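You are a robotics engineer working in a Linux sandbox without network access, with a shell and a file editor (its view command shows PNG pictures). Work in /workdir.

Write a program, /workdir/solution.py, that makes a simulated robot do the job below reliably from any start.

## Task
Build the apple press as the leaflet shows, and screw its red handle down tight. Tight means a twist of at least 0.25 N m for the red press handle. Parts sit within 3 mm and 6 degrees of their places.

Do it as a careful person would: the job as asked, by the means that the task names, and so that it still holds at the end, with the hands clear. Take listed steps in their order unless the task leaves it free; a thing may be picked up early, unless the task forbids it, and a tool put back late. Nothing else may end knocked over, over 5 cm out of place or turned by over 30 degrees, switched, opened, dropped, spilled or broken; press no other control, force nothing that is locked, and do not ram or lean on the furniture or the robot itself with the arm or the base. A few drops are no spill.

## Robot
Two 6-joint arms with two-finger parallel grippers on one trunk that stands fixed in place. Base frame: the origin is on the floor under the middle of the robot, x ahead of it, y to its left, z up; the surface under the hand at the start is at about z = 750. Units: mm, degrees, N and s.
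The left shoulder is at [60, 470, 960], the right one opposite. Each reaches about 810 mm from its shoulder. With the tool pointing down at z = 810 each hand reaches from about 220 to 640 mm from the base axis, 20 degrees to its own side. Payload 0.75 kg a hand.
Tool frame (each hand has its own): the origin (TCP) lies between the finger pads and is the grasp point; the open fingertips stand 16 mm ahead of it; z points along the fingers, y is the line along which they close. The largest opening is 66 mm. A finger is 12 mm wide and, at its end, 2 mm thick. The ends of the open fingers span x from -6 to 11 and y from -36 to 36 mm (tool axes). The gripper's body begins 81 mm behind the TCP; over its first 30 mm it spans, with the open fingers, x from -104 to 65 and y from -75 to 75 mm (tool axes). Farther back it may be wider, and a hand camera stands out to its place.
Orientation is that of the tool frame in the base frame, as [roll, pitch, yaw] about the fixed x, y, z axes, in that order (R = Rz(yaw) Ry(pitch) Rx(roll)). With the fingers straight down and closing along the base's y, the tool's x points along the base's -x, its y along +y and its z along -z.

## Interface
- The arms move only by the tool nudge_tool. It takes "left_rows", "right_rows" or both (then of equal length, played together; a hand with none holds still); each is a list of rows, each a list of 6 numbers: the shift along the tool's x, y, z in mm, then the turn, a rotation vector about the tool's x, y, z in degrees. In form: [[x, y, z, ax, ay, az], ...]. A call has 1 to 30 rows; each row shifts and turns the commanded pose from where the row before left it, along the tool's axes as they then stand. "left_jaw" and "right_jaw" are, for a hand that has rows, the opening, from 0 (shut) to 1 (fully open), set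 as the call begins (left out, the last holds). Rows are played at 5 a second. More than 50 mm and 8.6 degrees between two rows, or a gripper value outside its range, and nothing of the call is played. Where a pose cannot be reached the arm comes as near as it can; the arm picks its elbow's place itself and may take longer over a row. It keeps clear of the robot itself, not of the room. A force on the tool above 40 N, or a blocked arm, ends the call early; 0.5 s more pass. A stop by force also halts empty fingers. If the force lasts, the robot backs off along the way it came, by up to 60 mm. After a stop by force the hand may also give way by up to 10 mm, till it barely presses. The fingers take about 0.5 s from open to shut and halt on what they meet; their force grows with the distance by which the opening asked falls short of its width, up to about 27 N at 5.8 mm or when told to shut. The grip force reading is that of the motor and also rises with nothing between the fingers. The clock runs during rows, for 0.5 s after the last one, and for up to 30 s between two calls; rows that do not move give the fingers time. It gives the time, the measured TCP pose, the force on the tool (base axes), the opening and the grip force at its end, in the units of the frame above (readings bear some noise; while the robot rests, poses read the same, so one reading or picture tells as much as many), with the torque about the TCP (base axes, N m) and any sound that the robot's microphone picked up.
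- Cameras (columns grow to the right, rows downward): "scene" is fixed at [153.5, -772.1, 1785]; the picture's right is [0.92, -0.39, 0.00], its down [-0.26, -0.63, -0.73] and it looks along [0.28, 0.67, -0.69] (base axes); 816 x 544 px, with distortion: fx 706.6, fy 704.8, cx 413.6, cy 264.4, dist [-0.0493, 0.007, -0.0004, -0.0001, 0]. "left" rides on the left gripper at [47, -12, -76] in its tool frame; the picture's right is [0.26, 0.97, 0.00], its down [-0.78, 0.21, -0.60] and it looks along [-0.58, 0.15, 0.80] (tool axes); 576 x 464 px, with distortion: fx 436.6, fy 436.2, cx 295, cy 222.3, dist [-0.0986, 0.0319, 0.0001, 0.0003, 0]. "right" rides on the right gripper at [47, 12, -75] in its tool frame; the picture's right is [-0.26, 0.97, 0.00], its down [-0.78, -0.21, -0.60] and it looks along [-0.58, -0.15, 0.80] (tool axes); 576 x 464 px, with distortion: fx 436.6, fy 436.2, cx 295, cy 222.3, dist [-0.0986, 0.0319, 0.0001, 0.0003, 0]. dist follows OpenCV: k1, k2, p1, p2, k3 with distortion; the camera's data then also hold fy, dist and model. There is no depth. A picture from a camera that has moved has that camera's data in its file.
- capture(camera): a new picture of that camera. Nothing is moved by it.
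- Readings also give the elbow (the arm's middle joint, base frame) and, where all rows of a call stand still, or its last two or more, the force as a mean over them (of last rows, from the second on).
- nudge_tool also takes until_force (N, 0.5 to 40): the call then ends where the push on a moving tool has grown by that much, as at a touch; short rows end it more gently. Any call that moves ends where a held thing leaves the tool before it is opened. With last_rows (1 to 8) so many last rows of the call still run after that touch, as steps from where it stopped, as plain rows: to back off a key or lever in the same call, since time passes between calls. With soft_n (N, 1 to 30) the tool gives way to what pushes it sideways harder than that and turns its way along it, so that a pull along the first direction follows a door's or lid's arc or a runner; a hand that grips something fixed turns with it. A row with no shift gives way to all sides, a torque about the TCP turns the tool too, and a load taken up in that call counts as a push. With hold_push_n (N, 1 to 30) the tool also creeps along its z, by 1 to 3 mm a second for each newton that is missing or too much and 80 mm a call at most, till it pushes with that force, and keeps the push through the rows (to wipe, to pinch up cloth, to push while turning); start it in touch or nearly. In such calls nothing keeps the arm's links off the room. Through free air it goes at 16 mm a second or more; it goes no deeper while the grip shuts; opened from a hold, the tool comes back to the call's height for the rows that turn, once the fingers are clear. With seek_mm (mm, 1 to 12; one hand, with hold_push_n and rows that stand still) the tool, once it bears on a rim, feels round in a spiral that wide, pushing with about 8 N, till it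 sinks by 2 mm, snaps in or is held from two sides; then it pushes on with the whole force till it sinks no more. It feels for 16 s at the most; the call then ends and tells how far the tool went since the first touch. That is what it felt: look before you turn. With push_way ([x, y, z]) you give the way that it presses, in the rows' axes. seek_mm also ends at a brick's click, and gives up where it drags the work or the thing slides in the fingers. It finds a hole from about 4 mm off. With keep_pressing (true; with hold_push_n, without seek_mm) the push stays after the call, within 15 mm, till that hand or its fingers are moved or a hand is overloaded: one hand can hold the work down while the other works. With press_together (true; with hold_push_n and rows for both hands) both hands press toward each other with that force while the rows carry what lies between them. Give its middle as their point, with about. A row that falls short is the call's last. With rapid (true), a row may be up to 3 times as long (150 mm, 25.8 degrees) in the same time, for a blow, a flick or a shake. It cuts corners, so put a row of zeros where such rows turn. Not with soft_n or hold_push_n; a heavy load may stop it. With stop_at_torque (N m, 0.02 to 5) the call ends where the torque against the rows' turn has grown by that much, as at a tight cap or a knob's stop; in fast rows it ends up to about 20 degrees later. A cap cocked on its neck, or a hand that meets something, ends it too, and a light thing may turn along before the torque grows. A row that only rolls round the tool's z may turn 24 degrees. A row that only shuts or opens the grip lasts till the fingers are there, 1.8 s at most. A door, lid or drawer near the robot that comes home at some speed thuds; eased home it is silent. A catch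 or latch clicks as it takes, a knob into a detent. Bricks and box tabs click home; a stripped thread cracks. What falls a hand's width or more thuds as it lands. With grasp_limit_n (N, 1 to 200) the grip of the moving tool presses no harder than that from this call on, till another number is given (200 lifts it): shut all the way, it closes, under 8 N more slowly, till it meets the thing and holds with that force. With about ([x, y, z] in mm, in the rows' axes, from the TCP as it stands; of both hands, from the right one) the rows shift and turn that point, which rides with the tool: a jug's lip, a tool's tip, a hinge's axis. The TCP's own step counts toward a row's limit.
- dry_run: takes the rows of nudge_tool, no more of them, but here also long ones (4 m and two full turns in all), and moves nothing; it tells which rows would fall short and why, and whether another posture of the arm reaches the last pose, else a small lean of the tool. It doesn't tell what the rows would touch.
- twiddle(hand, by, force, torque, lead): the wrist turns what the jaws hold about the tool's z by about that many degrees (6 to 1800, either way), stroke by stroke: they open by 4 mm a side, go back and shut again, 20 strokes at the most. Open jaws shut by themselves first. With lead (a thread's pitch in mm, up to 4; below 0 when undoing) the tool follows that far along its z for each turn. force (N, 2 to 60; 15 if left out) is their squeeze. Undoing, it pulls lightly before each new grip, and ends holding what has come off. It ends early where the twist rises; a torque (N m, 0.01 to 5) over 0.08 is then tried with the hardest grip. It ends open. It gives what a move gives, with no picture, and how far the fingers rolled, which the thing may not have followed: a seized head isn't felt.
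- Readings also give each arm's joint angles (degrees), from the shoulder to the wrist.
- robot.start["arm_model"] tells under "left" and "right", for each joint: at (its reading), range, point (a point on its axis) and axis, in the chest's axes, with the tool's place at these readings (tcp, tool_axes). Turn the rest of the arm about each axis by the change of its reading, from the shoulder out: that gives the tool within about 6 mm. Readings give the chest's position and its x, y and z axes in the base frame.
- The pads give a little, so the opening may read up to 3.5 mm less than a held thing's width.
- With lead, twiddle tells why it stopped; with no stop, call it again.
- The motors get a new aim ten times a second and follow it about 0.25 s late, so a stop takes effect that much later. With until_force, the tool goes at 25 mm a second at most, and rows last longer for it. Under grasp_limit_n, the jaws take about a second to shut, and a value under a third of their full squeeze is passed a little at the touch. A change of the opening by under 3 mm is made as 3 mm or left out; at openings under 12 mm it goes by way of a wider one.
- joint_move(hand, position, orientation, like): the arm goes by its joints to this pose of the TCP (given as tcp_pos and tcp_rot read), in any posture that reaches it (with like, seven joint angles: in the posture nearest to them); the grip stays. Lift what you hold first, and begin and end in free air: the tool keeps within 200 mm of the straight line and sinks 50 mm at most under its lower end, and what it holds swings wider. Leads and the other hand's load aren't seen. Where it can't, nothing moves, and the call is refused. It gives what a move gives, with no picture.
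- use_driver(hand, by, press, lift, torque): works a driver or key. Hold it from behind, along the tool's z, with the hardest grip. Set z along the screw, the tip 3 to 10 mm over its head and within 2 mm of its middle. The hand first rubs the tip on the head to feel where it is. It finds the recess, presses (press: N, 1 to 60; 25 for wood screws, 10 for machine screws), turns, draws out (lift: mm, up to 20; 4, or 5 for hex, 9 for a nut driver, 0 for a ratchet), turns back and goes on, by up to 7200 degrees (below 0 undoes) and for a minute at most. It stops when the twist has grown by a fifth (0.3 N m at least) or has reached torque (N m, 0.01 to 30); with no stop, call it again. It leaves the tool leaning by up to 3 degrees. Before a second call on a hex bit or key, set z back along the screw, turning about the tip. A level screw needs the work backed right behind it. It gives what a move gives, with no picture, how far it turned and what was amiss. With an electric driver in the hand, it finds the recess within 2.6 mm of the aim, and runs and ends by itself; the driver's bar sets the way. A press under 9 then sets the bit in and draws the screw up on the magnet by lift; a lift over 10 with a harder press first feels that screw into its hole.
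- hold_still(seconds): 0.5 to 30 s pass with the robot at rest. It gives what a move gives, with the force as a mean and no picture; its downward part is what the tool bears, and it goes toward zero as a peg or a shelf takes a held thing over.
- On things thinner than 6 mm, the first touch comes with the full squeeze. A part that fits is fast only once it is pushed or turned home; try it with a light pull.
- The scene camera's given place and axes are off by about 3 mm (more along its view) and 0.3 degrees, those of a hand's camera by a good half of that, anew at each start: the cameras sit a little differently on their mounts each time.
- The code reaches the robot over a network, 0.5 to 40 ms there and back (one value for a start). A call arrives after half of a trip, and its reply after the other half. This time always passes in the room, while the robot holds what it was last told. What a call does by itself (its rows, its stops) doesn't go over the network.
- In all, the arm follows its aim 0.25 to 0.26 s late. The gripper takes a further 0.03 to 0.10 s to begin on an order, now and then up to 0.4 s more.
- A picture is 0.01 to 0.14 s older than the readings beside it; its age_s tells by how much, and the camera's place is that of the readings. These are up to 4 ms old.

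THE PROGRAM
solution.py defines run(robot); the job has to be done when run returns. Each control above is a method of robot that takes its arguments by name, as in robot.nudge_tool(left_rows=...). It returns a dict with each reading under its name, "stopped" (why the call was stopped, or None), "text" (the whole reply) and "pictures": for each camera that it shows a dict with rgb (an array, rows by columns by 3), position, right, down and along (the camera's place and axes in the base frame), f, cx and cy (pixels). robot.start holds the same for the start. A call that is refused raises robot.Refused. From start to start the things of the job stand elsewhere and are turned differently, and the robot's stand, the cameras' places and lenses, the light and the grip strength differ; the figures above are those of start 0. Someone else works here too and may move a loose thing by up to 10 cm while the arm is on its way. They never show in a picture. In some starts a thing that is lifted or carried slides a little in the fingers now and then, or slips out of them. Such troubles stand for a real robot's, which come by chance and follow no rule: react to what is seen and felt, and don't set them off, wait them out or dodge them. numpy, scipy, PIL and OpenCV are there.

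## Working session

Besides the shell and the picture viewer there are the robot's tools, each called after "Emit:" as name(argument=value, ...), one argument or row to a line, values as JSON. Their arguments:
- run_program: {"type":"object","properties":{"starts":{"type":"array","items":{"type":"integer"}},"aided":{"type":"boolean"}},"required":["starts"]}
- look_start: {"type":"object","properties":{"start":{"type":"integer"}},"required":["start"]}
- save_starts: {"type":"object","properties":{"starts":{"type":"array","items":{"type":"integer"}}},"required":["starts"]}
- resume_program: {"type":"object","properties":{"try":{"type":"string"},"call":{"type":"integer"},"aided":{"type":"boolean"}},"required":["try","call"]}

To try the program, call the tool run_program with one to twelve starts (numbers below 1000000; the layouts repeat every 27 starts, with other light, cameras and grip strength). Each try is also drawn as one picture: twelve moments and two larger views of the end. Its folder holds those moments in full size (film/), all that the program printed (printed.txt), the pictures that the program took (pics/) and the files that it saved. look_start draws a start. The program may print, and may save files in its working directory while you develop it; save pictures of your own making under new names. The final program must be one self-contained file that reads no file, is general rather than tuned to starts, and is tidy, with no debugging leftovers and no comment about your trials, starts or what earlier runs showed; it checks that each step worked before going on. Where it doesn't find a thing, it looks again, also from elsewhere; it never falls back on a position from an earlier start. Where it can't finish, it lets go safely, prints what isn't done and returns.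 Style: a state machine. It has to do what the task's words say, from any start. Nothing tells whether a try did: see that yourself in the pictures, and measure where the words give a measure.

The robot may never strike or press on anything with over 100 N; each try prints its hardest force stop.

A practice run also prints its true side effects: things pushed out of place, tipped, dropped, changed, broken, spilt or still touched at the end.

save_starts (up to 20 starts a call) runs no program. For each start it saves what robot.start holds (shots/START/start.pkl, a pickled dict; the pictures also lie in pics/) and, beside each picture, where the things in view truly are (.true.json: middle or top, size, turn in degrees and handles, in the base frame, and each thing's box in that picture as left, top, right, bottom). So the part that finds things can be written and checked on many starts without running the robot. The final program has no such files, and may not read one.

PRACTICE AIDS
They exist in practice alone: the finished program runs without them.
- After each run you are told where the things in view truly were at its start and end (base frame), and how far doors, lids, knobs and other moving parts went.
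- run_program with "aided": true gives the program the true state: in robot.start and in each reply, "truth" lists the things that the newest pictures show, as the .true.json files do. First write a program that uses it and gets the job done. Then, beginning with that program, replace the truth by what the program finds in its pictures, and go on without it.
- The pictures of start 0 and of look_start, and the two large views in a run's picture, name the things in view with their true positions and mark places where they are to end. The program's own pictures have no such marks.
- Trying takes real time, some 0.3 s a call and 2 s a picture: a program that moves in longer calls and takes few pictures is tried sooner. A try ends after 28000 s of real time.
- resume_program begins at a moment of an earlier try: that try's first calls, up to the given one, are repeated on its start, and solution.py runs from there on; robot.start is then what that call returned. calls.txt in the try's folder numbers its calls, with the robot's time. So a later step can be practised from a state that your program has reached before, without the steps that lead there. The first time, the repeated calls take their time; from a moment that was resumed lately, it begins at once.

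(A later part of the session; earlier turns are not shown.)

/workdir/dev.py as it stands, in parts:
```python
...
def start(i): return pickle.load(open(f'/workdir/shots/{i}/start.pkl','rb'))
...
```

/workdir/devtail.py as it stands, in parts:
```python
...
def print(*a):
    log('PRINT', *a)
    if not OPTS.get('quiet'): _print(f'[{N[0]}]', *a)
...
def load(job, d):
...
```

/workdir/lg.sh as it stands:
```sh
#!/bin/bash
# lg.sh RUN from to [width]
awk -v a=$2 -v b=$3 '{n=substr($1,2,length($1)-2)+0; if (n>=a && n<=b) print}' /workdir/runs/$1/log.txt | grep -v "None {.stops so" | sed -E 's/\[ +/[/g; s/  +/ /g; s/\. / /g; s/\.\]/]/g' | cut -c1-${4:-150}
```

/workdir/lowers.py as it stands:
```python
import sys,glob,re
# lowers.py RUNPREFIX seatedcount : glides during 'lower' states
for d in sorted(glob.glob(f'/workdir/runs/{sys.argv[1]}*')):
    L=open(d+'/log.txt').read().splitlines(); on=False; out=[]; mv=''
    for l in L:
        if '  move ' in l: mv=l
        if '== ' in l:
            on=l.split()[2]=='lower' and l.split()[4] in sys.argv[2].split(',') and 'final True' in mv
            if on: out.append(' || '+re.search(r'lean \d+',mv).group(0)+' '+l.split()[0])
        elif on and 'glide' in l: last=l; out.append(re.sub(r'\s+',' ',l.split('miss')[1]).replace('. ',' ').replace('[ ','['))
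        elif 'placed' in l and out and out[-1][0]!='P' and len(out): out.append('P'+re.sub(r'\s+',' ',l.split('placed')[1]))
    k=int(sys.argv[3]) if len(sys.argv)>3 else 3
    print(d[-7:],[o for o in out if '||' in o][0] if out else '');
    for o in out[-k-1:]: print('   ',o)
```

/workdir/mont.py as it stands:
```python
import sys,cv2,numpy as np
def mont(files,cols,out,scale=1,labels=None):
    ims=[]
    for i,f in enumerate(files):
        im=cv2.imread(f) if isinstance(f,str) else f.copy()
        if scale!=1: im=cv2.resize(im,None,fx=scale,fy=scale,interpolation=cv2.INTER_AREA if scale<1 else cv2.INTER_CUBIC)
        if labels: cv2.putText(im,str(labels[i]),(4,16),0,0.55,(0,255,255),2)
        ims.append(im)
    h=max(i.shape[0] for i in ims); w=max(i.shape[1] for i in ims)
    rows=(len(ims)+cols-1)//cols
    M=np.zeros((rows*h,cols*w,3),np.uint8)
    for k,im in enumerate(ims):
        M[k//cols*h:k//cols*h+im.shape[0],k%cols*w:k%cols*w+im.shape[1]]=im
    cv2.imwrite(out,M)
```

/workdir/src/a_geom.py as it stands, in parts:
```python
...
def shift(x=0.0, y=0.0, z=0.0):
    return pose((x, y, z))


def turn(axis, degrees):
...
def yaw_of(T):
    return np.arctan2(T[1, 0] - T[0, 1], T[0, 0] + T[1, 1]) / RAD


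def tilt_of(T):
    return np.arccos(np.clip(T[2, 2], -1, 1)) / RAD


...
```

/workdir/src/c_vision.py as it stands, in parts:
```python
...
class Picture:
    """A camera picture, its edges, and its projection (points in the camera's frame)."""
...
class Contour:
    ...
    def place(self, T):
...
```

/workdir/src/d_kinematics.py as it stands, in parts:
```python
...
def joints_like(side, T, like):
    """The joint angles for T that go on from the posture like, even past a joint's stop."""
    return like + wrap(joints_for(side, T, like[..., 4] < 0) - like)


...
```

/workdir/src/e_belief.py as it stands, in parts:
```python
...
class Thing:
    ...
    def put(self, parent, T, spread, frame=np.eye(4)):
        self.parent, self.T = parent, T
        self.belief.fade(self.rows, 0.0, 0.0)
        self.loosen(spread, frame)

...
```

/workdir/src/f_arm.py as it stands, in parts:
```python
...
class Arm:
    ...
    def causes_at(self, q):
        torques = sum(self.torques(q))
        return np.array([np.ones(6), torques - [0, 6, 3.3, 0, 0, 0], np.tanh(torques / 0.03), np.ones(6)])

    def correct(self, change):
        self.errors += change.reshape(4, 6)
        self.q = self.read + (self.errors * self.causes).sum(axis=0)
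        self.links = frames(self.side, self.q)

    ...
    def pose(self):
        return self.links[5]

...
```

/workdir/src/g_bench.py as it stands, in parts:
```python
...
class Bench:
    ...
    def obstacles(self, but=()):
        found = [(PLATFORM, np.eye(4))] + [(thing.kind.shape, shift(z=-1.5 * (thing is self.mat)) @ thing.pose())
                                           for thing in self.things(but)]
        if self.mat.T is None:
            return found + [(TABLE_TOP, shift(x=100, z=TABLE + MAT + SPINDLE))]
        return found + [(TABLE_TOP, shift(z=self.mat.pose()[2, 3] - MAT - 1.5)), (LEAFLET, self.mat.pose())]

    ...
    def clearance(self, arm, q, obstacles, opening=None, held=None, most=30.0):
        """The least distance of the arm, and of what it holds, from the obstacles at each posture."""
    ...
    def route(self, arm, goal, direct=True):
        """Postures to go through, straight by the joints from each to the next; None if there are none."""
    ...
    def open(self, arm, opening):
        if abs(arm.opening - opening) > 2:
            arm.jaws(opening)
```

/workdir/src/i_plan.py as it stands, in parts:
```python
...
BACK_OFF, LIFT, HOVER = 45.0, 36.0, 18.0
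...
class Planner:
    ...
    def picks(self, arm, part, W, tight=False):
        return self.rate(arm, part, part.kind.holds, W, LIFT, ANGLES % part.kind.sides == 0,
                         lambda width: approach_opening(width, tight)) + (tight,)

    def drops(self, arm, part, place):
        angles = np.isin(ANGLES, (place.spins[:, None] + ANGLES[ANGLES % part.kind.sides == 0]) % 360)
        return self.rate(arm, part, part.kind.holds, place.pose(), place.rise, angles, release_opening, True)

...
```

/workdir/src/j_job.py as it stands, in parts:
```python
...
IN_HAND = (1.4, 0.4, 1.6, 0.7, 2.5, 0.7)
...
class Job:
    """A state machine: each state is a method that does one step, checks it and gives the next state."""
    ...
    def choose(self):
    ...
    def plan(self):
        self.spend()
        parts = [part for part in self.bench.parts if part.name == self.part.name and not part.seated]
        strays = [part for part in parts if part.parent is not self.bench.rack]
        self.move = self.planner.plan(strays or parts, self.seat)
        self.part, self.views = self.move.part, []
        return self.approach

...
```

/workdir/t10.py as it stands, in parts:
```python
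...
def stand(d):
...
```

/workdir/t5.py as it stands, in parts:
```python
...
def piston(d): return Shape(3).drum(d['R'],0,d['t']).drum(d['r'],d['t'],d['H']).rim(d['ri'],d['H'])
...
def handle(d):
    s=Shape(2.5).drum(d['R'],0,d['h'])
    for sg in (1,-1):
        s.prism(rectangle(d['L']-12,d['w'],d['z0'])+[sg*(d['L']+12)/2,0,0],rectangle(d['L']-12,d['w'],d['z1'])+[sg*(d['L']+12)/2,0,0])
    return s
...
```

```bash
cd /workdir && ./lg.sh 023_start75 85 108 130 | grep -v swing; for r in 67 70 68; do grep -A14 -m1 "== lower" runs/023_start$r/log.txt | tail -7 | sed -E 's/\[ +/[/g; s/  +/ /g' | cut -c1-110; done; python3 lowers.py 023 1 1 | cut -c1-90
```

```text
[85] glide l miss [-0 0.2 0.3] [0.1 -0.1 0.3] F [-5 2 -3] w3.5
[85] == lower seated 0 t 158.7
[86] glide l miss [-0 -0.9 -0.8] [-0.1 0 -0.4] F [1 0 -2] w3.5
[87] glide l miss [0 0.3 -0.3] [-0.1 0.1 -0.1] F [0 -1 -1] w3.5
[88] glide l miss [-0.1 1.4 -0.3] [-0.2 0 0 ] F [-1 1 0] w3.5
[89] glide l miss [0.8 1.8 -0.4] [-0.1 0 0.3] F [1 0 -1] w3.5
[90] glide l miss [0.6 1.5 -1.2] [0.3 -0.1 0.1] F [0 0 0] w3.5
[91] glide l miss [-1.9 0.4 -2.4] [0.2 0.6 -0.1] F [-2 2 0] w3.5
[93] see r stand n153 s0.64 u3 d409 OK off [0.6 0.6 -0.4 0.3 -0.2 0 ] sd [0.5 0.8 0.7 0.3 0.2 0.2]
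[93] see r pan n384 s0.83 u1 d353 OK off [0.3 0.7 0.3 -0.2 0.1 -0 ] sd [0.6 0.8 0.8 0.4 0.3 0.4]
[94] glide l miss [0.2 -0.5 0.9] [-0.2 0.1 0.2] F [0 0 -2] w3.5
[95] glide l miss [1.4 0.5 4.1] [-0.3 -0.4 0.4] F [-1 2 3] w3.5
[96] glide l miss [1.8 0 3.6] [-0 -0.1 0.1] F [-7 3 2] w3.2
[97] glide l miss [1.1 0.6 2.7] [-0.7 0.7 1.4] push3 F [-2 0 5] w4.8
[98] glide l miss [1.2 0.6 2.5] [-0.8 0.5 1.1] push3 F [0 1 5] w4.8
[98] height 3.8
[98] == release seated 0 t 174.9
[99] glide l miss [0.3 -0.5 1.5] [-0.7 0.5 0.6] F [-2 1 2] w4.5
[100] jaws l 13.0 -> 13.4
[101] glide l miss [0.6 -0.1 1 ] [0.5 -0.4 -0.4] F [5 -2 -2] w13.4
[101] == check seated 0 t 179.3
[103] see r stand n137 s0.83 u2 d412 OK off [0.2 0.6 -0.4 0.3 -0.1 0 ] sd [0.5 0.8 0.6 0.3 0.2 0.2]
[103] see r pan n376 s0.84 u1 d386 OK off [0.6 0.5 0.7 -0.2 0 0.1] sd [0.9 1 3.1 1.2 1.2 2 ]
[103] placed [0.5 0.3 0.5 -0.2 0 0.1]
[103] == choose seated 1 t 180.4
[103] == inspect seated 1 t 180.4
[105] jaws l 66.0 -> 65.9
[107] found l floor n542 s0.74 [457.5 476.3 761.4] yaw 0.4 tilt 0.1
[107] == plan seated 1 t 185.1
[107] move left floor at [458 476 761] w34.8 lean 46 merit 6.0 final True to [580 132 795] [21 37 102 -46 69 139] [-20 54 59 -51 6
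[107] == approach seated 1 t 185.1
[75] see r pan n357 s0.75 u4 d332 OK off [-0.8 0.6 -0.1 0.1 -0.1 0.6] sd [0.6 0.9 0.7 0.3 0.3 0.7]
[76] glide l miss [1.2 -1.7 2.2] [-0.2 -0.1 0.1] F [1 -1 0] w2.5
[77] glide l miss [-0.5 0.6 -1.3] [-0. 0. 0.1] F [1 -1 -2] w2.5
[78] glide l miss [-1.4 -0.7 4. ] [-0.9 -1.3 0.9] F [-4 1 4] w2.5
[79] glide l miss [-1.3 -0.5 2.7] [-0.6 -1.3 0.8] F [-8 6 6] w2.7
[80] glide l miss [0.6 -0.6 1.2] [-0.2 -0.7 0. ] F [2 -5 -3] w2.5
[81] glide l miss [1.5 -1.2 0.1] [-0.6 -0.8 -0.2] F [7 -8 -6] w2.5
[72] glide l miss [0.1 -0.8 -0.3] [0.1 -0. 0. ] F [0 0 -1] w2.3
[73] glide l miss [-0.3 -1. -0.4] [0.1 0.2 -0.1] F [0 0 0] w2.3
[74] glide l miss [-0.1 -1.3 -0.1] [-0.2 -0. -0.2] F [2 -1 -5] w2.3
[76] see r stand n163 s0.77 u2 d420 OK off [0.3 0.5 -0.7 0.2 -0.1 0.1] sd [0.6 0.7 0.8 0.3 0.3 0.2]
[76] see r pan n346 s0.60 u25 d356 OK off [1.1 1.3 -0.9 -0.1 -1. -0.2] sd [0.7 0.6 0.9 0.4 0.4 0.3]
[77] glide l miss [-0.2 -2. 3.4] [-0.5 -0.4 -0.5] F [6 -2 -5] w2.3
[78] glide l miss [-0.4 -1. 0.7] [-0.1 -0.3 -0. ] F [6 -2 -4] w2.3
[68] see r pan n384 s0.29 u17 d333 BAD off [-1.9 -0.1 -0.6 -0.6 0.3 0.3] sd [0.6 0.8 0.7 0.4 0.3 0.5]
[68] see r pan n375 s0.79 u10 d343 OK off [1.4 -1.2 -13.9 -3.4 -6.5 -0.1] sd [6.9 10.4 9.3 11.6 7. 6.1]
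[69] glide l miss [1.3 0.2 0.9] [0.1 -0.2 -0.1] F [5 -2 -3] w3.1
[70] glide l miss [0.5 -0. 1.1] [-0.2 -0.3 0. ] F [6 0 -5] w3.1
[71] glide l miss [0.3 0. -1.4] [-0.2 -0.3 0.1] F [-1 0 -1] w2.9
[72] glide l miss [-1.4 0.5 -1.7] [0.6 -0.6 -1.1] push3 F [-3 3 9] w2.4
[72] height -1.4
start66  || lean 46 [108]
     [0.3 -0.4 1.1] [-0.1 0.6 0.1] push3 F [-3 5 6] w35.5
    P [ 0.5 -0.8 1.2 0.2 0.1 0.4]
start67  || lean 46 [110]
     [-0.5 -0.2 0.8] [0 0.1 0.1] push3 F [3 -3 10] w35.3
    P [-0.7 0. 0.6 -0.2 -0. 0. ]
start68  || lean 46 [97]
     [-0.3 0.2 -0.2] [0.1 0.1 -0.4] push3 F [-3 1 12] w35.3
    P [-0.3 -0.2 -0.1 -0.3 0. -0.6]
start70  || lean 46 [114]
     [-0.4 -0.5 1.3] [-0.2 -0 0 ] push3 F [-2 2 9] w35.2
    P [ 0.2 -0.3 1. -0.1 -0.2 0.2]
start71  || lean 46 [143]
     [-0.7 0.1 0.4] [-0.5 0.1 0.1] push3 F [-1 0 8] w35.1
    P [ 0.1 -0.6 0.7 -0.4 -0.2 0.2]
start72  || lean 46 [109]
     [-0 -0.5 1.3] [-0.3 0.3 0.3] push3 F [-2 0 10] w35.3
    P [-0.2 -0.4 0.9 -0.1 0.2 -0.1]
start73  || lean 46 [107]
     [-0.4 0.1 0.8] [0.2 0.1 0.1] push3 F [0 0 12] w35.3
    P [-0.3 -0.2 0.8 -0.2 0.1 0. ]
start74  || lean 46 [111]
     [-0.2 0.6 -0.3] [0.3 0.2 0.1] push3 F [1 -1 9] w35.2
    P [-0.3 0.1 0.1 -0.3 0.2 0.4]
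start75  || lean 46 [124]
     [-0.1 0.2 -0 ] [-0.3 0.1 0.1] push3 F [2 -2 10] w35.2
    P [-0.6 0. 0.3 -0.5 0.1 -0.1]
start76  || lean 46 [112]
     [-0.1 -1.2 1.1] [-0.1 -0.1 -0.2] push3 F [0 -2 11] w35.2
    P [ 0.4 -0.7 1.2 0.1 0. 0.2]
start77 
start78  || lean 46 [94]
     [0 0.5 -0.1] [-0.3 0.1 0.3] push3 F [3 -3 6] w35.4
    P [-0.2 0.1 0.1 0.1 0.2 0.3]
```

```bash
cd /workdir && ./lg.sh 023_start72 760 800 120 | grep -v "swing\|see . pan\|see . floor\|see . rack\|see . stand" 
```

```text
[760] see l piston n128 s0.91 u1 d198 OK off [-0.4 -0.5 -0.3 -0.2 0.1 0.1] sd [0.5 0.7 0.6 0.4 0.3 2 ]
[760] see l handle nothing
[760] == grasp seated 15 t 1041.0
[761] jaws l 45.7 -> 45.4
[762] glide l miss [-0.2 1 -2.3] [0.3 -0 -0.2] F [0 -1 2] w45.4
[763] glide l miss [-0.2 0.4 0 ] [0.2 0.2 -0.1] F [-2 3 2] w45.4
[764] jaws l 0.0 -> 24.8
[765] glide l miss [1.2 -0.2 -2.4] [0.1 -0.2 -0.1] F [0 0 -6] w24.8
[765] == carry seated 15 t 1048.5
[769] jaws r 66.0 -> 65.9
[769] == align seated 15 t 1055.7
[771] see r piston n199 s0.76 u1 d304 OK off [-0.4 -1.7 -1.2 -0.2 0.2 -0 ] sd [2.6 4 1.7 2.8 1.8 1.1]
[772] glide l miss [-1.8 -3.2 0.7] [-0.1 -0.3 -0.3] F [6 -6 0] w24.8
[773] glide l miss [-2.8 -2.6 1.3] [-0.1 -0.2 -0.3] F [6 -6 -2] w24.8
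[774] glide l miss [-1.1 -0.7 1.1] [-0.2 -0.1 0 ] F [-4 4 -4] w24.8
[774] == lower seated 15 t 1060.0
[775] glide l miss [-0.8 -0.1 -1.5] [-0.2 0.3 0 ] F [7 -6 -1] w24.8
[776] glide l miss [0 0.3 0.4] [-0.1 0 0.1] F [0 1 -5] w24.8
[777] glide l miss [-0.1 0.2 1.3] [-0.1 -0 -0.1] F [6 -6 -2] w24.8
[778] glide l miss [-0 -0.3 1.4] [-0.2 -0.1 -0.2] F [1 0 0] w24.8
[779] glide l miss [1 -0.9 0.1] [0.1 0.2 0 ] F [1 0 -2] w24.8
[780] glide l miss [1.3 -1.1 6 ] [-0.3 -0.2 -0 ] push3 F [-2 1 14] w24.8
[781] glide l miss [1.3 -0.9 6 ] [-0.4 -0.5 -0 ] push3 F [-2 0 12] w24.8
[782] glide l miss [0.3 -1.7 5.2] [-0.4 -0.3 0.5] F [-5 5 3] w24.8
[783] glide l miss [0.3 -2 4.9] [-0.6 0 1 ] F [-9 6 3] w24.8
[783] PRINT lower: the piston is stuck 6 mm over its place
[783] == recover seated 15 t 1075.2
[784] glide l miss [0 0.8 -0.1] [-0.1 0.1 0.2] F [-4 5 -6] w24.8
[784] == redirect seated 15 t 1079.6
[784] == carry seated 15 t 1079.6
[786] REFUSED joint_move it found no way there; nothing moved
[789] == align seated 15 t 1087.8
[791] see r piston n217 s0.75 u12 d306 OK off [-2 0.1 -4.9 0.8 0.4 -0.1] sd [2.6 4.1 1.8 2.8 1.8 1.5]
[791] == lower seated 15 t 1088.8
[792] glide l miss [0.7 1.1 1.2] [0.1 -0.1 -0.2] F [7 -6 -2] w24.8
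[793] glide l miss [0 0.5 1.3] [0.1 -0.1 0.2] F [5 -4 0] w24.8
[794] glide l miss [-0.6 -1.4 2.2] [-0.3 -0.2 -0.2] F [6 -5 -1] w24.8
[795] glide l miss [3.3 1.2 19 ] [-1.6 -1.7 0.7] F [-2 4 17] w25.6
[796] glide l miss [3 1.8 18.7] [-1.5 -1.6 0.9] F [-1 4 17] w25.6
[797] glide l miss [1.2 -0.4 6 ] [-0.8 -0.6 0.5] F [-3 4 3] w25.2
[798] glide l miss [-1.4 -2.5 6.9] [-0.8 -0.5 0.6] F [-7 4 3] w24.8
[798] PRINT lower: the piston is stuck 78 mm over its place
[798] == recover seated 15 t 1100.7
[799] glide l miss [0.4 -1.6 -1.4] [0.1 -0.1 -0.2] F [-5 4 -4] w24.8
[799] == redirect seated 15 t 1103.1
[799] == carry seated 15 t 1103.1
```

```bash
cd /workdir && grep "move left piston\|move right piston\|found . piston" runs/023_start72/log.txt | cut -c1-150; ./lg.sh 023_start72 800 900 120 | grep "see . piston\|PRINT\|placed\|height"; python3 show.py 023_start72 771 791 cols=2 scale=1.2
```

```text
[4]   found s piston n190 s0.86 [ 548.6 -232.5  760.5] yaw -7.9 tilt 0.1
[727]   found r piston n188 s0.91 [ 544.2 -242.1  759.7] yaw -4.6 tilt 0.4
[727]   move right piston at [ 544. -242.  760.] w25.7 lean 12 merit 5.1 final False to [325.  65. 761.] [26. 37. 80. -4. 52. 18.] [64. 49. 55. -1. 64
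[755]   move left piston at [325.  65. 761.] w25.7 lean 12 merit 7.7 final True to [484. 129. 824.] [-57.  28.  95.  -1.  46.   4.] [-40.  33.  72.   
[841]   move left piston at [325.  63. 762.] w25.7 lean 12 merit 7.7 final True to [484. 129. 824.] [-57.  28.  95.  -1.  45.   4.] [-38.  33.  72.  -
[803] see r piston n200 s0.70 u7 d307 OK off [3 2.4 -3.4 0 -1 -0.2] sd [2.8 4.3 1.7 2.8 1.8 1.9]
[810] PRINT lower: the piston is stuck 77 mm over its place
[816] see r piston n193 s0.78 u2 d372 OK off [0 2.1 1.6 1.5 0.4 -0 ] sd [3 4.5 1.8 2.8 1.9 2.1]
[822] PRINT lower: the piston is stuck 76 mm over its place
[830] see r piston n213 s0.76 u6 d268 OK off [-1.2 1.3 4 0.6 0.3 -0.8] sd [2.8 4.5 1.8 2.8 1.8 2.4]
[836] height 0.1
[841] see r piston n232 s0.81 u2 d278 OK off [-1.2 -0.9 0.9 -0.3 -0 0.1] sd [1.1 1.2 3.1 1.2 1.2 2 ]
[841] placed [-0.6 -0.3 0.7 -0.2 -0.1 0 ]
[846] see l piston n116 s0.92 u14 d198 OK off [1.2 2.2 -0.6 0.3 -0.2 0.3] sd [0.5 0.7 0.5 0.4 0.3 2 ]
[857] see r piston n199 s0.68 u1 d242 OK off [-0.1 0.6 -1.3 0.2 -0.2 0 ] sd [2.6 4 1.7 2.8 1.8 1.1]
[866] PRINT lower: the piston is stuck 74 mm over its place
[873] see r piston n189 s0.72 u8 d245 OK off [-0.2 2.6 3.7 0.5 0.9 -0.2] sd [2.6 4.1 1.7 2.8 1.8 1.5]
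[882] PRINT lower: the piston is stuck 77 mm over its place
[889] see r piston n213 s0.77 u5 d303 OK off [-0.9 0.8 2.9 1.3 -0.3 0.1] sd [2.5 4 1.7 2.8 1.8 1.9]
[900] height -0.0
```

View /workdir/v/a.png

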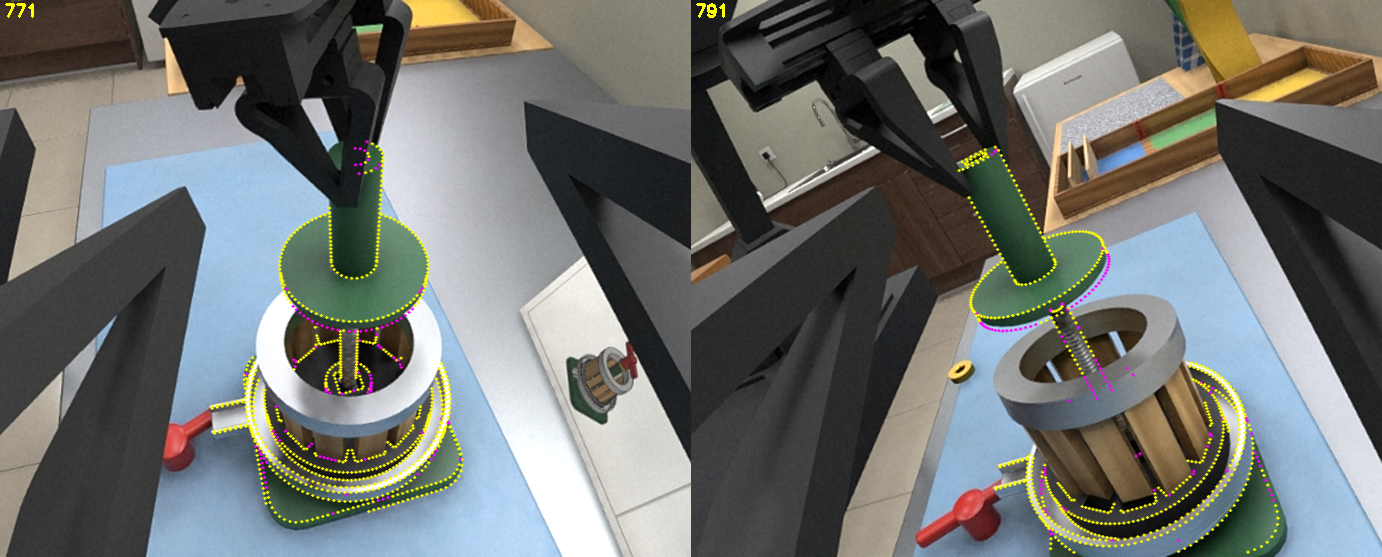

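```bash
cd /workdir && n=$(grep -m1 "move right piston" runs/023_start73/log.txt | cut -d']' -f1 | tr -d '['); ./lg.sh 023_start73 $n $((n+45)) 130 | grep -v "swing\|glide\|see . pan\|see . floor\|see . stand\|jaws\|see . washer\|see . handle" | head -40; echo; ./lg.sh 023_start71 795 812 130 | grep -v "see . pan\|see . floor\|see . stand" | head -40
```

```text
[740] found r piston n196 s0.83 [536.3 -213.5 758.5] yaw -2.6 tilt 0.2
[740] == plan seated 15 t 1018.7
[740] move right piston at [536 -213 758] w25.7 lean 0 merit 5.2 final False to [390 -18 778] [28 45 63 0 72 -119] [54 48 54 0 78 
[740] == approach seated 15 t 1018.7
[743] see r rack n352 s0.69 u7 d311 OK off [-0.3 -0.9 0.1 -0.1 0.6 0.3] sd [0.6 0.7 0.7 0.3 0.3 0.2]
[743] see r piston n133 s0.82 u1 d204 OK off [0.3 0.1 0.3 0.2 0.1 0.6] sd [0.6 0.6 0.6 0.3 0.3 8 ]
[743] == grasp seated 15 t 1026.9
[748] == carry seated 15 t 1034.3
[758] == align seated 15 t 1049.4
[760] see l piston nothing
[762] see r piston n104 s0.70 u3 d158 OK off [0.1 0.5 2.9 0.4 -0.1 -0.1] sd [3.7 2.8 1.7 2.1 2.6 1.1]
[764] == lower seated 15 t 1053.8
[770] height 0.7
[770] == release seated 15 t 1060.2
[773] == check seated 15 t 1064.7
[775] see l piston nothing
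[775] placed [0 0 0 0 0 0]
[775] == inspect seated 15 t 1065.7
[778] == search seated 15 t 1068.8
[781] see r rack n268 s0.59 u1 d337 BAD off [-0.2 0 0.4 0 0.1 0.1] sd [0.4 0.4 0.7 0.3 0.3 0.1]

[795] glide r miss [1.2 0.7 0.6] [-0 -0.2 0.2] F [-4 -3 1] w40.0
[796] jaws r 0.0 -> 17.8
[797] glide r miss [0.7 -0.7 1.4] [-0.2 -0.5 0.2] F [0 2 -4] w17.8
[797] == carry seated 14 t 1095.6
[798] swing r [40 45 65 7 49 -19] miss [0.1 0 -0.1 0.1 0.3 -0.4] w17.8
[799] swing r [41 41 68 6 50 -17] miss [-0 -0.2 0.4 0.1 -0 -0.1] w17.8
[800] swing r [42 38 70 6 50 -16] miss [-0 -0.2 0.3 0.1 -0.3 -0 ] w17.8
[801] swing r [43 34 73 5 51 -14] miss [0.1 0.1 -0.1 -0.1 0 0.1] w17.8
[802] swing r [45 30 76 4 52 -12] miss [0 0.3 -0.6 -0.2 0.5 0.1] w17.8
[803] swing r [66 34 81 5 43 -12] miss [0.4 -0 0.2 0.4 -0.2 0.1] w17.8
[804] swing r [65 37 79 6 42 -14] miss [-0.3 0 -0.1 0.1 0 0.1] w17.8
[805] swing r [63 40 78 7 41 -16] miss [-0.1 -0 0.1 0.2 -0.1 0 ] w17.8
[806] swing r [61 43 76 8 40 -18] miss [0.1 -0 0 -0.2 -0.1 0.6] w17.8
[807] swing l [-32 34 79 -22 82 71] miss [0.1 -0 -0.1 0.1 0.1 -0 ] w12.9
[808] jaws l 66.0 -> 65.9
[809] swing r [61 43 76 8 40 -18] miss [0.1 0.1 0.2 -0.1 -0.1 -0.3] w17.8
[809] == align seated 14 t 1110.4
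[811] see l rack n361 s0.76 u1 d452 OK off [-0.3 0.5 0 -0.1 0.1 -0.1] sd [0.8 0.8 0.9 0.3 0.2 0.2]
[811] see l hoop n215 s0.74 u3 d255 OK off [2 2.7 -0.8 -0.1 1.2 2.9] sd [2 3.7 5.2 4.6 5.2 3.1]
[811] see l washer n106 s0.73 u50 d249 BAD off [1.5 -6 2.5 -0.2 -0.4 -2.1] sd [0.7 0.9 0.7 0.4 0.4 4.8]
[811] found l washer n100 s0.79 [317.7 95.6 752.3] yaw 5.8 tilt 37.8
[811] == redirect seated 14 t 1111.4
[811] PRINT redirect: no place for the held hoop
[811] == recover seated 14 t 1111.4
[811] == redirect seated 14 t 1111.4
[811] PRINT redirect: no place for the held hoop
[811] == recover seated 14 t 1111.4
[811] == redirect seated 14 t 1111.4
[811] PRINT redirect: no place for the held hoop
[811] == recover seated 14 t 1111.4
[811] == redirect seated 14 t 1111.4
[811] PRINT redirect: no place for the held hoop
[811] == recover seated 14 t 1111.4
[811] == redirect seated 14 t 1111.4
[811] PRINT redirect: no place for the held hoop
[811] == recover seated 14 t 1111.4
[811] == redirect seated 14 t 1111.4
[811] PRINT redirect: no place for the held hoop
[811] == recover seated 14 t 1111.4
[811] == redirect seated 14 t 1111.4
```

```bash
cd /workdir && python3 show.py 023_start73 760 775 777 cols=3 scale=0.75; cp v/a.png v/b.png; ./lg.sh 023_start73 747 779 130 | grep "swing l\|see l\|jaws l"; grep "washer" runs/023_start71/log.txt | head -8 | cut -c1-140;  grep "move . *.*hoop" runs/023_start71/log.txt | cut -c1-200
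```

```text
[752] swing l [-32 5 84 -0 79 87] miss [0 0.3 -0.3 -0.1 0.3 0 ] w24.1
[753] swing l [-59 4 140 -44 -24 121] miss [-0 0.1 0.1 0.1 0.1 0.1] w24.1
[754] swing l [-55 7 127 -59 -16 140] miss [-0.1 -0.3 0.2 -0.4 0.1 0.2] w24.1
[755] swing l [-55 18 129 -33 -26 112] miss [-0 0 0.1 0.6 -0.3 -0.5] w24.1
[756] jaws l 66.0 -> 66.0
[757] swing l [-30 -55 145 -33 -26 112] miss [-0.5 0.3 0.1 -0.6 -0.4 0.8] w66.0
[760] see l piston nothing
[762] see l washer nothing
[762] see l handle nothing
[775] see l piston nothing
[5]   found s washer n110 s0.77 [311.2 112.1 751.4] yaw 8.2 tilt 39.4
[68]   see r washer n14 s0.99 u1 d294 BAD off [ 0.5 -4.1  1.6 -0.2  0.2  0.1] sd [2.4 6.8 3.8 1.3 1.3 8. ]
[85]   see l washer nothing
[169]   see l washer nothing
[373]   see l washer nothing
[390]   see l washer nothing
[431]   see l washer nothing
[445]   see l washer nothing
[786]   move right hoop at [ 574. -102.  760.] w20 lean 22 merit 3.9 final False to [374.  36. 760.] [ 38.  52.  63.   9.  44. -24.] [ 61.  46.  76.   8.  37. -19.]Traceback (most recent call last):
  File "/workdir/show.py", line 16, in <module>
    im=cv2.imread(pics[n]); im=np.clip(im*float(o.get('gain',1.3)),0,255).astype(np.uint8); im=cv2.resize(im,None,fx=S,fy=S,interpolation=cv2.INTER_CUBIC if S>1 else cv2.INTER_AREA)
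                  ~~~~^^^
KeyError: 777
```

```bash
cd /workdir && ./lg.sh 023_start70 826 873 150 | grep -v "see . pan\|see . floor\|see . stand" | head -60
```

```text
[826] glide l miss [-0.6 -1.7 -0.6] [0.2 -0.1 -0.3] F [0 0 0] w18.2
[828] see r hoop n182 s0.90 u1 d247 OK off [0.3 -0.2 0.2 -0.1 -0.1 -0.2] sd [0.4 0.5 0.7 0.4 0.3 1.5]
[829] glide l miss [-1.1 -1.1 0.3] [-0.1 0.4 -0.1] F [1 0 1] w18.2
[830] glide l miss [-0.2 -0.2 -0.9] [0.1 -0.1 -0.1] F [1 0 0] w18.2
[831] glide l miss [0.2 0.1 0.1] [0.2 -0.5 -0.2] push3 F [1 -1 8] w18.2
[831] height 0.6
[831] == release seated 14 t 1122.8
[832] glide l miss [-0.1 -0.1 0.1] [-0 -0 0.1] F [-1 1 -1] w18.2
[833] jaws l 23.7 -> 24.2
[834] glide l miss [-1.5 -0.2 -0.2] [0 -0 -0] F [4 -4 -2] w24.2
[834] == check seated 14 t 1127.0
[836] see r hoop n239 s0.92 u1 d268 OK off [0.8 0.2 0.9 0.1 -0 -0 ] sd [0.8 0.9 3 1.2 1.2 2 ]
[836] placed [0.7 0.2 0.9 0.1 -0 -0 ]
[836] == choose seated 15 t 1128.0
[836] == inspect seated 15 t 1128.0
[837] swing r [-10 30 96 -111 -52 -75] miss [-0.2 0 -0.1 -0.2 -0.2 0.4] w65.8
[839] see r rack n92 s0.57 u8 d403 BAD off [0 0.3 -0.9 -0 0.5 0.4] sd [0.4 0.6 0.7 0.3 0.2 0.2]
[839] found r piston n224 s0.85 [560.2 -345.3 759 ] yaw -2.7 tilt 0.2
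[839] == plan seated 15 t 1131.3
[839] move right piston at [560 -345 759] w25.7 lean 22 merit 4.0 final False to [387 69 759] [14 28 97 -2 33 3] [59 50 57 0 52 -1]
[839] == approach seated 15 t 1131.3
[840] swing r [-10 23 93 -119 -56 -63] miss [-0 -0.1 -0.1 -0 -0 0.4] w65.8
[841] swing r [14 21 99 -1 38 3] miss [-0.2 -0.1 0.2 0.2 -0.4 -0.1] w65.8
[843] see r piston n109 s0.94 u10 d193 OK off [-1.4 1 0.6 0.3 0.5 0.6] sd [0.7 0.6 0.5 0.2 0.3 8 ]
[843] == grasp seated 15 t 1143.7
[844] jaws r 45.7 -> 45.8
[845] glide r miss [0.2 0.4 -0.3] [-0.2 0.5 0.3] F [-4 -1 0] w45.8
[846] glide r miss [-0.4 0.7 -0.7] [-0.2 -0.2 0.3] F [-3 -2 2] w45.8
[847] jaws r 0.0 -> 25.1
[848] glide r miss [-1 0.9 0.1] [-0.2 0.3 0.2] F [1 -1 -5] w26.2
[848] == carry seated 15 t 1151.0
[849] REPLY joint_move stopped (right hand): the held thing left the tool; the commanded pose is now the measured one {}
[849] swing l [-30 -55 145 -27 25 39] miss [-10.1 78 -50.8 0 0 -0 ] w24.2
[849] PRINT carry: the left arm was stopped: stopped (right hand): the held thing left the tool; the commanded pose is now the measured one
[849] == recover seated 15 t 1151.7
[849] == search seated 15 t 1151.7
[850] swing r [11 16 100 19 65 11] miss [0.3 -0.1 -0 -0.3 -0.2 0.2] w0.0
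[851] jaws r 66.0 -> 66.0
[853] found r piston n228 s0.78 [556.6 -352.7 757.3] yaw 2.1 tilt 15.1
[853] == inspect seated 15 t 1155.5
[854] swing r [17 21 96 1 60 20] miss [-0.1 0 0 0.2 0.1 -0.2] w66.0
[856] found r piston n227 s0.77 [556.5 -352.9 757.3] yaw -0.2 tilt 15.1
[856] == plan seated 15 t 1161.0
[856] move right piston at [556 -353 757] w25.7 lean 22 merit 4.0 final False to [387 69 759] [11 29 96 -0 36 44] [59 50 57 0 52 -1]
[856] == approach seated 15 t 1161.0
[857] swing r [11 22 98 -0 41 44] miss [-0.1 0.1 -0.1 -0 0.2 -0.3] w66.0
[859] see r piston n109 s0.94 u3 d192 OK off [0.4 0.5 0.7 0.1 -0.1 -0.1] sd [0.8 0.6 0.6 0.3 0.4 8 ]
[859] == grasp seated 15 t 1169.9
[860] jaws r 45.7 -> 46.0
[861] glide r miss [-0.3 0.1 0.3] [0.4 -0.3 -0.3] F [-4 -1 1] w46.0
[862] glide r miss [1.5 -0.1 1.2] [-0 -0.3 0.3] F [-4 0 1] w46.0
[863] glide r miss [-0.3 -0.4 -0.8] [-0 -0.1 0.1] F [2 0 1] w46.0
[864] jaws r 0.0 -> 25.5
[865] glide r miss [-1.6 0.5 -4 ] [0 0.6 -0 ] F [1 0 -7] w25.5
[865] == carry seated 15 t 1178.1
[866] swing l [-30 -55 145 -27 25 39] miss [-0.1 0.5 -0.2 1 0.1 -1.3] w24.2
[866] PRINT carry: no free way for the right arm
[866] == recover seated 15 t 1180.4
[866] == redirect seated 15 t 1180.4
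[866] == carry seated 15 t 1180.4
```

```bash
cd /workdir && for r in 66 70 71 73 74 75 76 78; do for n in $(grep "PRINT.*not seen" runs/023_start$r/log.txt | cut -d']' -f1 | tr -d '['); do echo "$r $n: $(./lg.sh 023_start$r $((n-3)) $n 70 | grep "swing\|see . stave" | sed -E 's/miss.*//; s/off.*//' | tr '\n' ' ' | cut -c1-220)"; done; done
```

```text
66 181: [178] swing r [30 -55 145 -22 28 -25]  [179] swing l [-41 44 37 11 94 110]  [181] see r stave nothing [181] see r stave nothing 
66 394: [391] swing r [30 -55 145 -25 39 -17]  [392] swing l [-34 10 99 -20 44 -143]  [394] see r stave nothing [394] see r stave nothing 
66 399: [396] swing r [79 32 78 88 -53 94]  [397] swing r [30 -55 145 87 -53 95]  [399] see r stave nothing [399] see r stave nothing 
66 479: [476] swing r [71 38 67 -69 23 -153]  [477] swing r [30 -55 145 -69 23 -153]  [479] see r stave nothing [479] see r stave nothing 
70 535: [533] swing l [0 -64 156 0 38 0]  [535] see l stave nothing [535] see l stave nothing 
70 733: [730] swing l [-84 28 64 15 67 -93]  [731] swing l [-30 -55 145 15 60 -93]  [733] see l stave nothing [733] see l stave nothing 
71 677: [675] swing l [-30 -55 145 90 -16 17]  [677] see l stave nothing [677] see l stave nothing 
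73 453: [450] swing r [52 34 77 -35 -15 -163]  [451] swing r [30 -55 145 -35 -15 -162]  [453] see r stave nothing [453] see r stave nothing 
73 561: [558] swing l [0 -64 156 0 38 0]  [559] swing r [56 44 56 0 80 -34]  [561] see l stave nothing [561] see l stave nothing 
74 443: [441] swing l [-30 -55 145 -88 47 62]  [443] see l stave nothing [443] see l stave nothing 
74 569: [567] swing l [-30 -55 145 -30 13 104]  [569] see l stave nothing [569] see l stave nothing 
75 570: [567] swing l [-30 -55 145 -52 27 135]  [568] swing r [52 51 43 0 87 -38]  [570] see l stave nothing [570] see l stave nothing 
75 639: [636] swing l [-53 -24 108 17 50 -92]  [637] swing l [-30 -55 145 17 50 -92]  [639] see l stave nothing [639] see l stave nothing 
75 649: [646] swing l [-43 21 112 117 -33 -117]  [647] swing l [-30 -55 145 116 -33 -116]  [649] see l stave nothing [649] see l stave nothing 
75 721: [718] swing l [0 -64 156 0 38 0]  [719] swing r [52 49 46 0 85 141]  [721] see l stave nothing [721] see l stave nothing 
76 464: [461] swing l [-93 7 94 78 87 28]  [462] swing l [0 -64 156 0 38 0]  [464] see l stave nothing [464] see l stave nothing 
78 170: [170] see r stave nothing [170] see r stave nothing 
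78 518: [515] swing l [-50 -22 107 -55 -19 -22]  [516] swing l [0 -64 156 0 38 0]  [518] see l stave nothing [518] see l stave nothing 
```

```bash
cd /workdir && ls runs/023_start70/cp_08* runs/023_start75/cp_1* runs/023_start67/cp_04*; cat devv.py | head -50; ./lg.sh 023_start75 1040 1061 150 | grep -v "swing\|glide" | tail -22
```

```text
runs/023_start67/cp_0443.pkl
runs/023_start67/cp_0456.pkl
runs/023_start67/cp_0464.pkl
runs/023_start67/cp_0472.pkl
runs/023_start67/cp_0479.pkl
runs/023_start67/cp_0482.pkl
runs/023_start67/cp_0491.pkl
runs/023_start67/cp_0493.pkl
runs/023_start67/cp_0495.pkl
runs/023_start70/cp_0836.pkl
runs/023_start70/cp_0849.pkl
runs/023_start70/cp_0853.pkl
runs/023_start75/cp_1020.pkl
runs/023_start75/cp_1050.pkl
import pickle,json,sys
from mont import mont
import glob
for f in sorted(glob.glob('/workdir/src/*.py')): exec(compile(open(f).read(),f,'exec'))
np.set_printoptions(suppress=True,precision=2,linewidth=160)
def draw(pic,contours,scale=2,crop=None,gain=1.0):
    im=cv2.resize(np.clip(pic.rgb[...,::-1]*gain,0,255).astype(np.uint8),None,fx=scale,fy=scale,interpolation=cv2.INTER_CUBIC)
    for c in contours:
        if not len(c): continue
        w=c.offsets(1.0)[1]
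        for p,ww in zip(c.pixels,w):
            cv2.circle(im,tuple(np.round(((p+0.5)*scale-0.5)*8).astype(int)),9,(0,255,255) if ww>0.4 else (255,0,255),-1,cv2.LINE_AA,3)
    if crop:
        P=np.vstack([c.pixels for c in contours if len(c)] or [np.array([[200,200]])]); m=((P.min(0)+P.max(0))/2*scale).astype(int)
        x=int(np.clip(m[0]-crop//2,0,im.shape[1]-crop)); y=int(np.clip(m[1]-crop//2,0,im.shape[0]-crop))
        im=im[y:y+crop,x:x+crop]
    return im
def camprior(T,smm,sdeg,omm=1,odeg=0.1):
    A=adjoint(inv(T))
    return A@np.diag([smm**2]*3+[sdeg**2]*3)@A.T+np.diag([omm**2]*3+[odeg**2]*3)
def fitdims(make,d0,views,free,iters=8,prior_px=0.02):
    """views: list of [picture,T,others]; joint fit of dims and poses"""
    d=dict(d0)
    for it in range(iters):
        sh=make(d); H=np.eye(len(free))*prior_px; g=np.zeros(len(free)); back=[]
        pert=[make({**d,k:d[k]+0.002}) for k in free]
        sc=[]
        for v in views:
            pic,T,oth=v[:3]
            c=Contour(pic,sh,T,oth)
            if len(c)<10: back.append(None); continue
            off,w=c.offsets(max(1.0,3.0*0.7**it)); sc.append(c.offsets(1.0)[1].mean())
            eye=inv(T)[:3,3]; P0=sh.outline(eye)[0]
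            from scipy.spatial import cKDTree
            Jd=np.zeros((len(c),len(free)))
            for k,s2 in enumerate(pert):
                P1=s2.outline(eye)[0]; dd,ii=cKDTree(P1).query(c.points)
                Jd[:,k]=((pic.project(apply(T,P1[ii]))-c.pixels)*c.normals).sum(1)/0.002*(dd<0.05)
            A=c.across; Hp=(A.T*w)@A+(v[3] if len(v)>3 else np.eye(6)*0.05); Hi=np.linalg.inv(Hp); B=(A.T*w)@Jd; gp=(A.T*w)@off
            H+=(Jd.T*w)@Jd-B.T@Hi@B; g+=(Jd.T*w)@off-B.T@Hi@gp; back.append((Hi,B,gp))
        s=np.linalg.solve(H,g)
        for k,x in zip(free,s): d[k]+=x
        for v,b in zip(views,back):
            if b: v[1]=v[1]@small(b[0]@(b[2]-b[1]@s))
    print({k:round(float(d[k]),2) for k in free},'score',np.mean(sc).round(3),'sd',np.sqrt(np.diag(np.linalg.inv(H))))
    return d
import os
def runpics(run):
    run=glob.glob('/workdir/runs/'+run+'*')[0]
    fs=sorted(glob.glob(run+'/pics/*.png'),key=lambda f:int(os.path.basename(f).split('_')[0])); caps=[int(l.split()[0]) for l in open(run+'/calls.txt') if 'capture' in l]
[1041] see r pan n86 s0.89 u0 d319 OK off [-0.1 -0.2 0.1 -0.1 0 0 ] sd [0.6 0.6 0.7 0.2 0.2 0.2]
[1041] see r washer n41 s0.72 u4 d237 OK off [1 0.9 1.4 2.8 -0.5 -0.5] sd [1.6 1.2 1.7 2 2.6 1.2]
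[1043] see l washer n83 s0.78 u30 d100 OK off [-0.2 -1.2 -1.4 -3 0.2 0.7] sd [0.6 0.6 0.6 0.6 0.5 1.1]
[1043] == lower seated 16 t 1450.5
[1045] height 5.9
[1045] == release seated 16 t 1453.8
[1047] jaws l 36.2 -> 35.8
[1048] == check seated 16 t 1458.3
[1050] see r pan n89 s0.90 u1 d317 OK off [0.3 0.3 -0.2 -0.1 -0 0 ] sd [0.5 0.4 0.4 0.2 0.2 0.2]
[1050] see r washer n88 s0.83 u12 d257 OK off [0.8 -3 -1.8 0.5 0.5 -0 ] sd [0.8 0.9 3 1.2 1.2 2 ]
[1050] placed [0.7 -2.2 -1.5 0.5 0.5 -0 ]
[1050] == choose seated 17 t 1459.3
[1050] == inspect seated 17 t 1459.3
[1054] jaws l 66.0 -> 65.9
[1056] see l pan n136 s0.83 u11 d260 OK off [-0.1 0.4 0.3 0.3 0.2 -0.5] sd [0.5 0.5 0.7 0.3 0.3 0.2]
[1056] see l stand n45 s0.78 u15 d282 OK off [1 -1.4 -0.3 -0.6 -0.3 -0.1] sd [0.5 0.5 0.6 0.3 0.2 0.2]
[1056] found l handle n111 s0.84 [446.6 139.7 760.8] yaw 118.0 tilt 0.1
[1056] == plan seated 17 t 1467.0
[1056] PRINT plan: no way to take the handle to its place
```

```bash
cd /workdir && grep "found . handle\|see . handle n" runs/023_start75/log.txt | cut -c1-130 | head; cat > off.py <<'E'
"""offline: job,b=cp(RUN,N) loads a checkpoint; the robot is a dummy"""
import glob,pickle,sys,io
for f in sorted(glob.glob('/workdir/src/*.py')): exec(compile(open(f).read(),f,'exec'))
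OPTS={}; exec(compile(open('/workdir/devtail.py').read(),'devtail','exec'))
LOGF=sys.stdout; print=_print
import os; os.makedirs('/tmp/off',exist_ok=True); os.chdir('/tmp/off')
class Dummy:
    class Refused(Exception): pass
def cp(run,n):
    r=Dummy(); r.start=pickle.load(open(f'/workdir/runs/{run}/start.pkl','rb')); job=Job(r)
    load(job,pickle.load(open(f'/workdir/runs/{run}/cp_{n:04d}.pkl','rb'))); return job,job.bench
def pic(run,n,b=None):
    d='/workdir/runs/'+run; fs=sorted(glob.glob(d+'/pics/*.png'),key=lambda f:int(os.path.basename(f).split('_')[0])); caps=[int(l.split()[0]) for l in open(d+'/calls.txt') if 'capture' in l]
    f=dict(zip(caps[::-1],fs[::-1]))[n]; name=f[:-4].split('_')[-1]; data=dict(pickle.load(open(d+'/start.pkl','rb'))['pictures'][name],rgb=cv2.imread(f)[...,::-1])
    p=Picture(data); p.name=name
    if b: p.cast=b.casts[name]
    return p
def setq(arm,q): arm.read=np.array(q,float)-(arm.q-arm.read); arm.causes=arm.causes_at(arm.read); arm.correct(np.zeros(24))
E
cat > t26.py <<'E'
from off import *
job,b=cp('023_start70',853); 
b.piston.put(b.top,inv(b.top.pose())@b.piston.pose(),np.ones(6)*.3)
job.plan(); m=job.move; arm=m.arm; part=m.part
tool=shift(z=LIFT-4)@part.pose()@m.grasp; setq(arm,joints_like(arm.side,tool,m.pick_posture)); arm.opening=25.5
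part.put(arm,inv(m.grasp),IN_HAND); arm.held=part; setq(b.left,[-30,-55,145,-27,25,39])
goal=joints_like(arm.side,job.tool(m.place.rise),m.place_posture)
print(arm.q,goal,m.place.pose()[:3,3])
for o in b.obstacles([part]): 
    c=b.clearance(arm,np.array([arm.q,goal]),[o],held=part)
    if c.min()<30: print(c,o[1][:3,3])
print(b.route(arm,goal))
job,b=cp('023_start75',1050); job.choose(); b.handle.put(b.top,inv(b.top.pose())@shift(446.6,139.7,760.8)@turn('z',118),np.ones(6)*.3)
print(b.stand.pose()[:3,3],b.pan.pose()[:3,3],yaw_of(b.pan.pose()))
for arm in b.arms:
  for t in (False,True): p=job.planner.picks(arm,b.handle,b.handle.pose(),t); print(arm.side,t,np.isfinite(p[0]).sum(),p[0].max())
d=job.planner.drops(b.left,b.handle,job.seat); print(np.isfinite(d[0]).sum())
print([(round(180-tilt_of(h.T)),round(h.T[1,3]),np.isfinite(d[0][:,k]).sum()) for k,h in enumerate(b.handle.kind.holds)])
E
python3 t26.py
```

```text
[4]   found s handle n112 s0.76 [453.9 146.  760.7] yaw 117.2 tilt 0.0
[57]   see r handle n96 s0.93 u2 d255 OK off [-0.2 -0.9 -0.6 -0.2 -0.1 -0. ] sd [1.3 1.2 0.5 0.3 0.3 0.9]
[70]   see l handle nothing
[156]   see l handle nothing
[190]   see l handle nothing
[237]   see l handle nothing
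[307]   see l handle nothing
[360]   see l handle nothing
[374]   see l handle nothing
[421]   see l handle n28 s0.96 u2 d387 OK off [-0.3 -0.2  0.3 -0.   0.1  0.1] sd [0.5 0.8 0.6 0.3 0.3 0.4]
[10.82 25.08 95.29  0.94 40.42 40.61] [58.63 48.12 55.17  0.47 54.87 -0.88] [386.72  68.88 759.  ]
[26.6 24.5] [486.6   75.52 757.16]
[30.   27.28] [531.54  75.09 758.4 ]
[30.    2.54] [531.62  74.58 789.25]
[30.   14.61] [345.09   7.81 759.35]
None
[579.42 132.52 760.43] [578.68 131.59 791.21] -179.4483832173428
left False 0 -inf
left True 0 -inf
right False 0 -inf
right True 0 -inf
40
[(0, 0, np.int64(0)), (0, 0, np.int64(0)), (12, 0, np.int64(0)), (12, 0, np.int64(0)), (22, 0, np.int64(2)), (22, 0, np.int64(2)), (32, 0, np.int64(3)), (32, 0, np.int64(3)), (42, 0, np.int64(3)), (42, 0, np.int64(3)), (52, 0, np.int64(3)), (52, 0, np.int64(1)), (12, 0, np.int64(0)), (12, 0, np.int64(0)), (22, 0, np.int64(2)), (22, 0, np.int64(2)), (32, 0, np.int64(3)), (32, 0, np.int64(3)), (42, 0, np.int64(3)), (42, 0, np.int64(3)), (52, 0, np.int64(1)), (52, 0, np.int64(3))]
```

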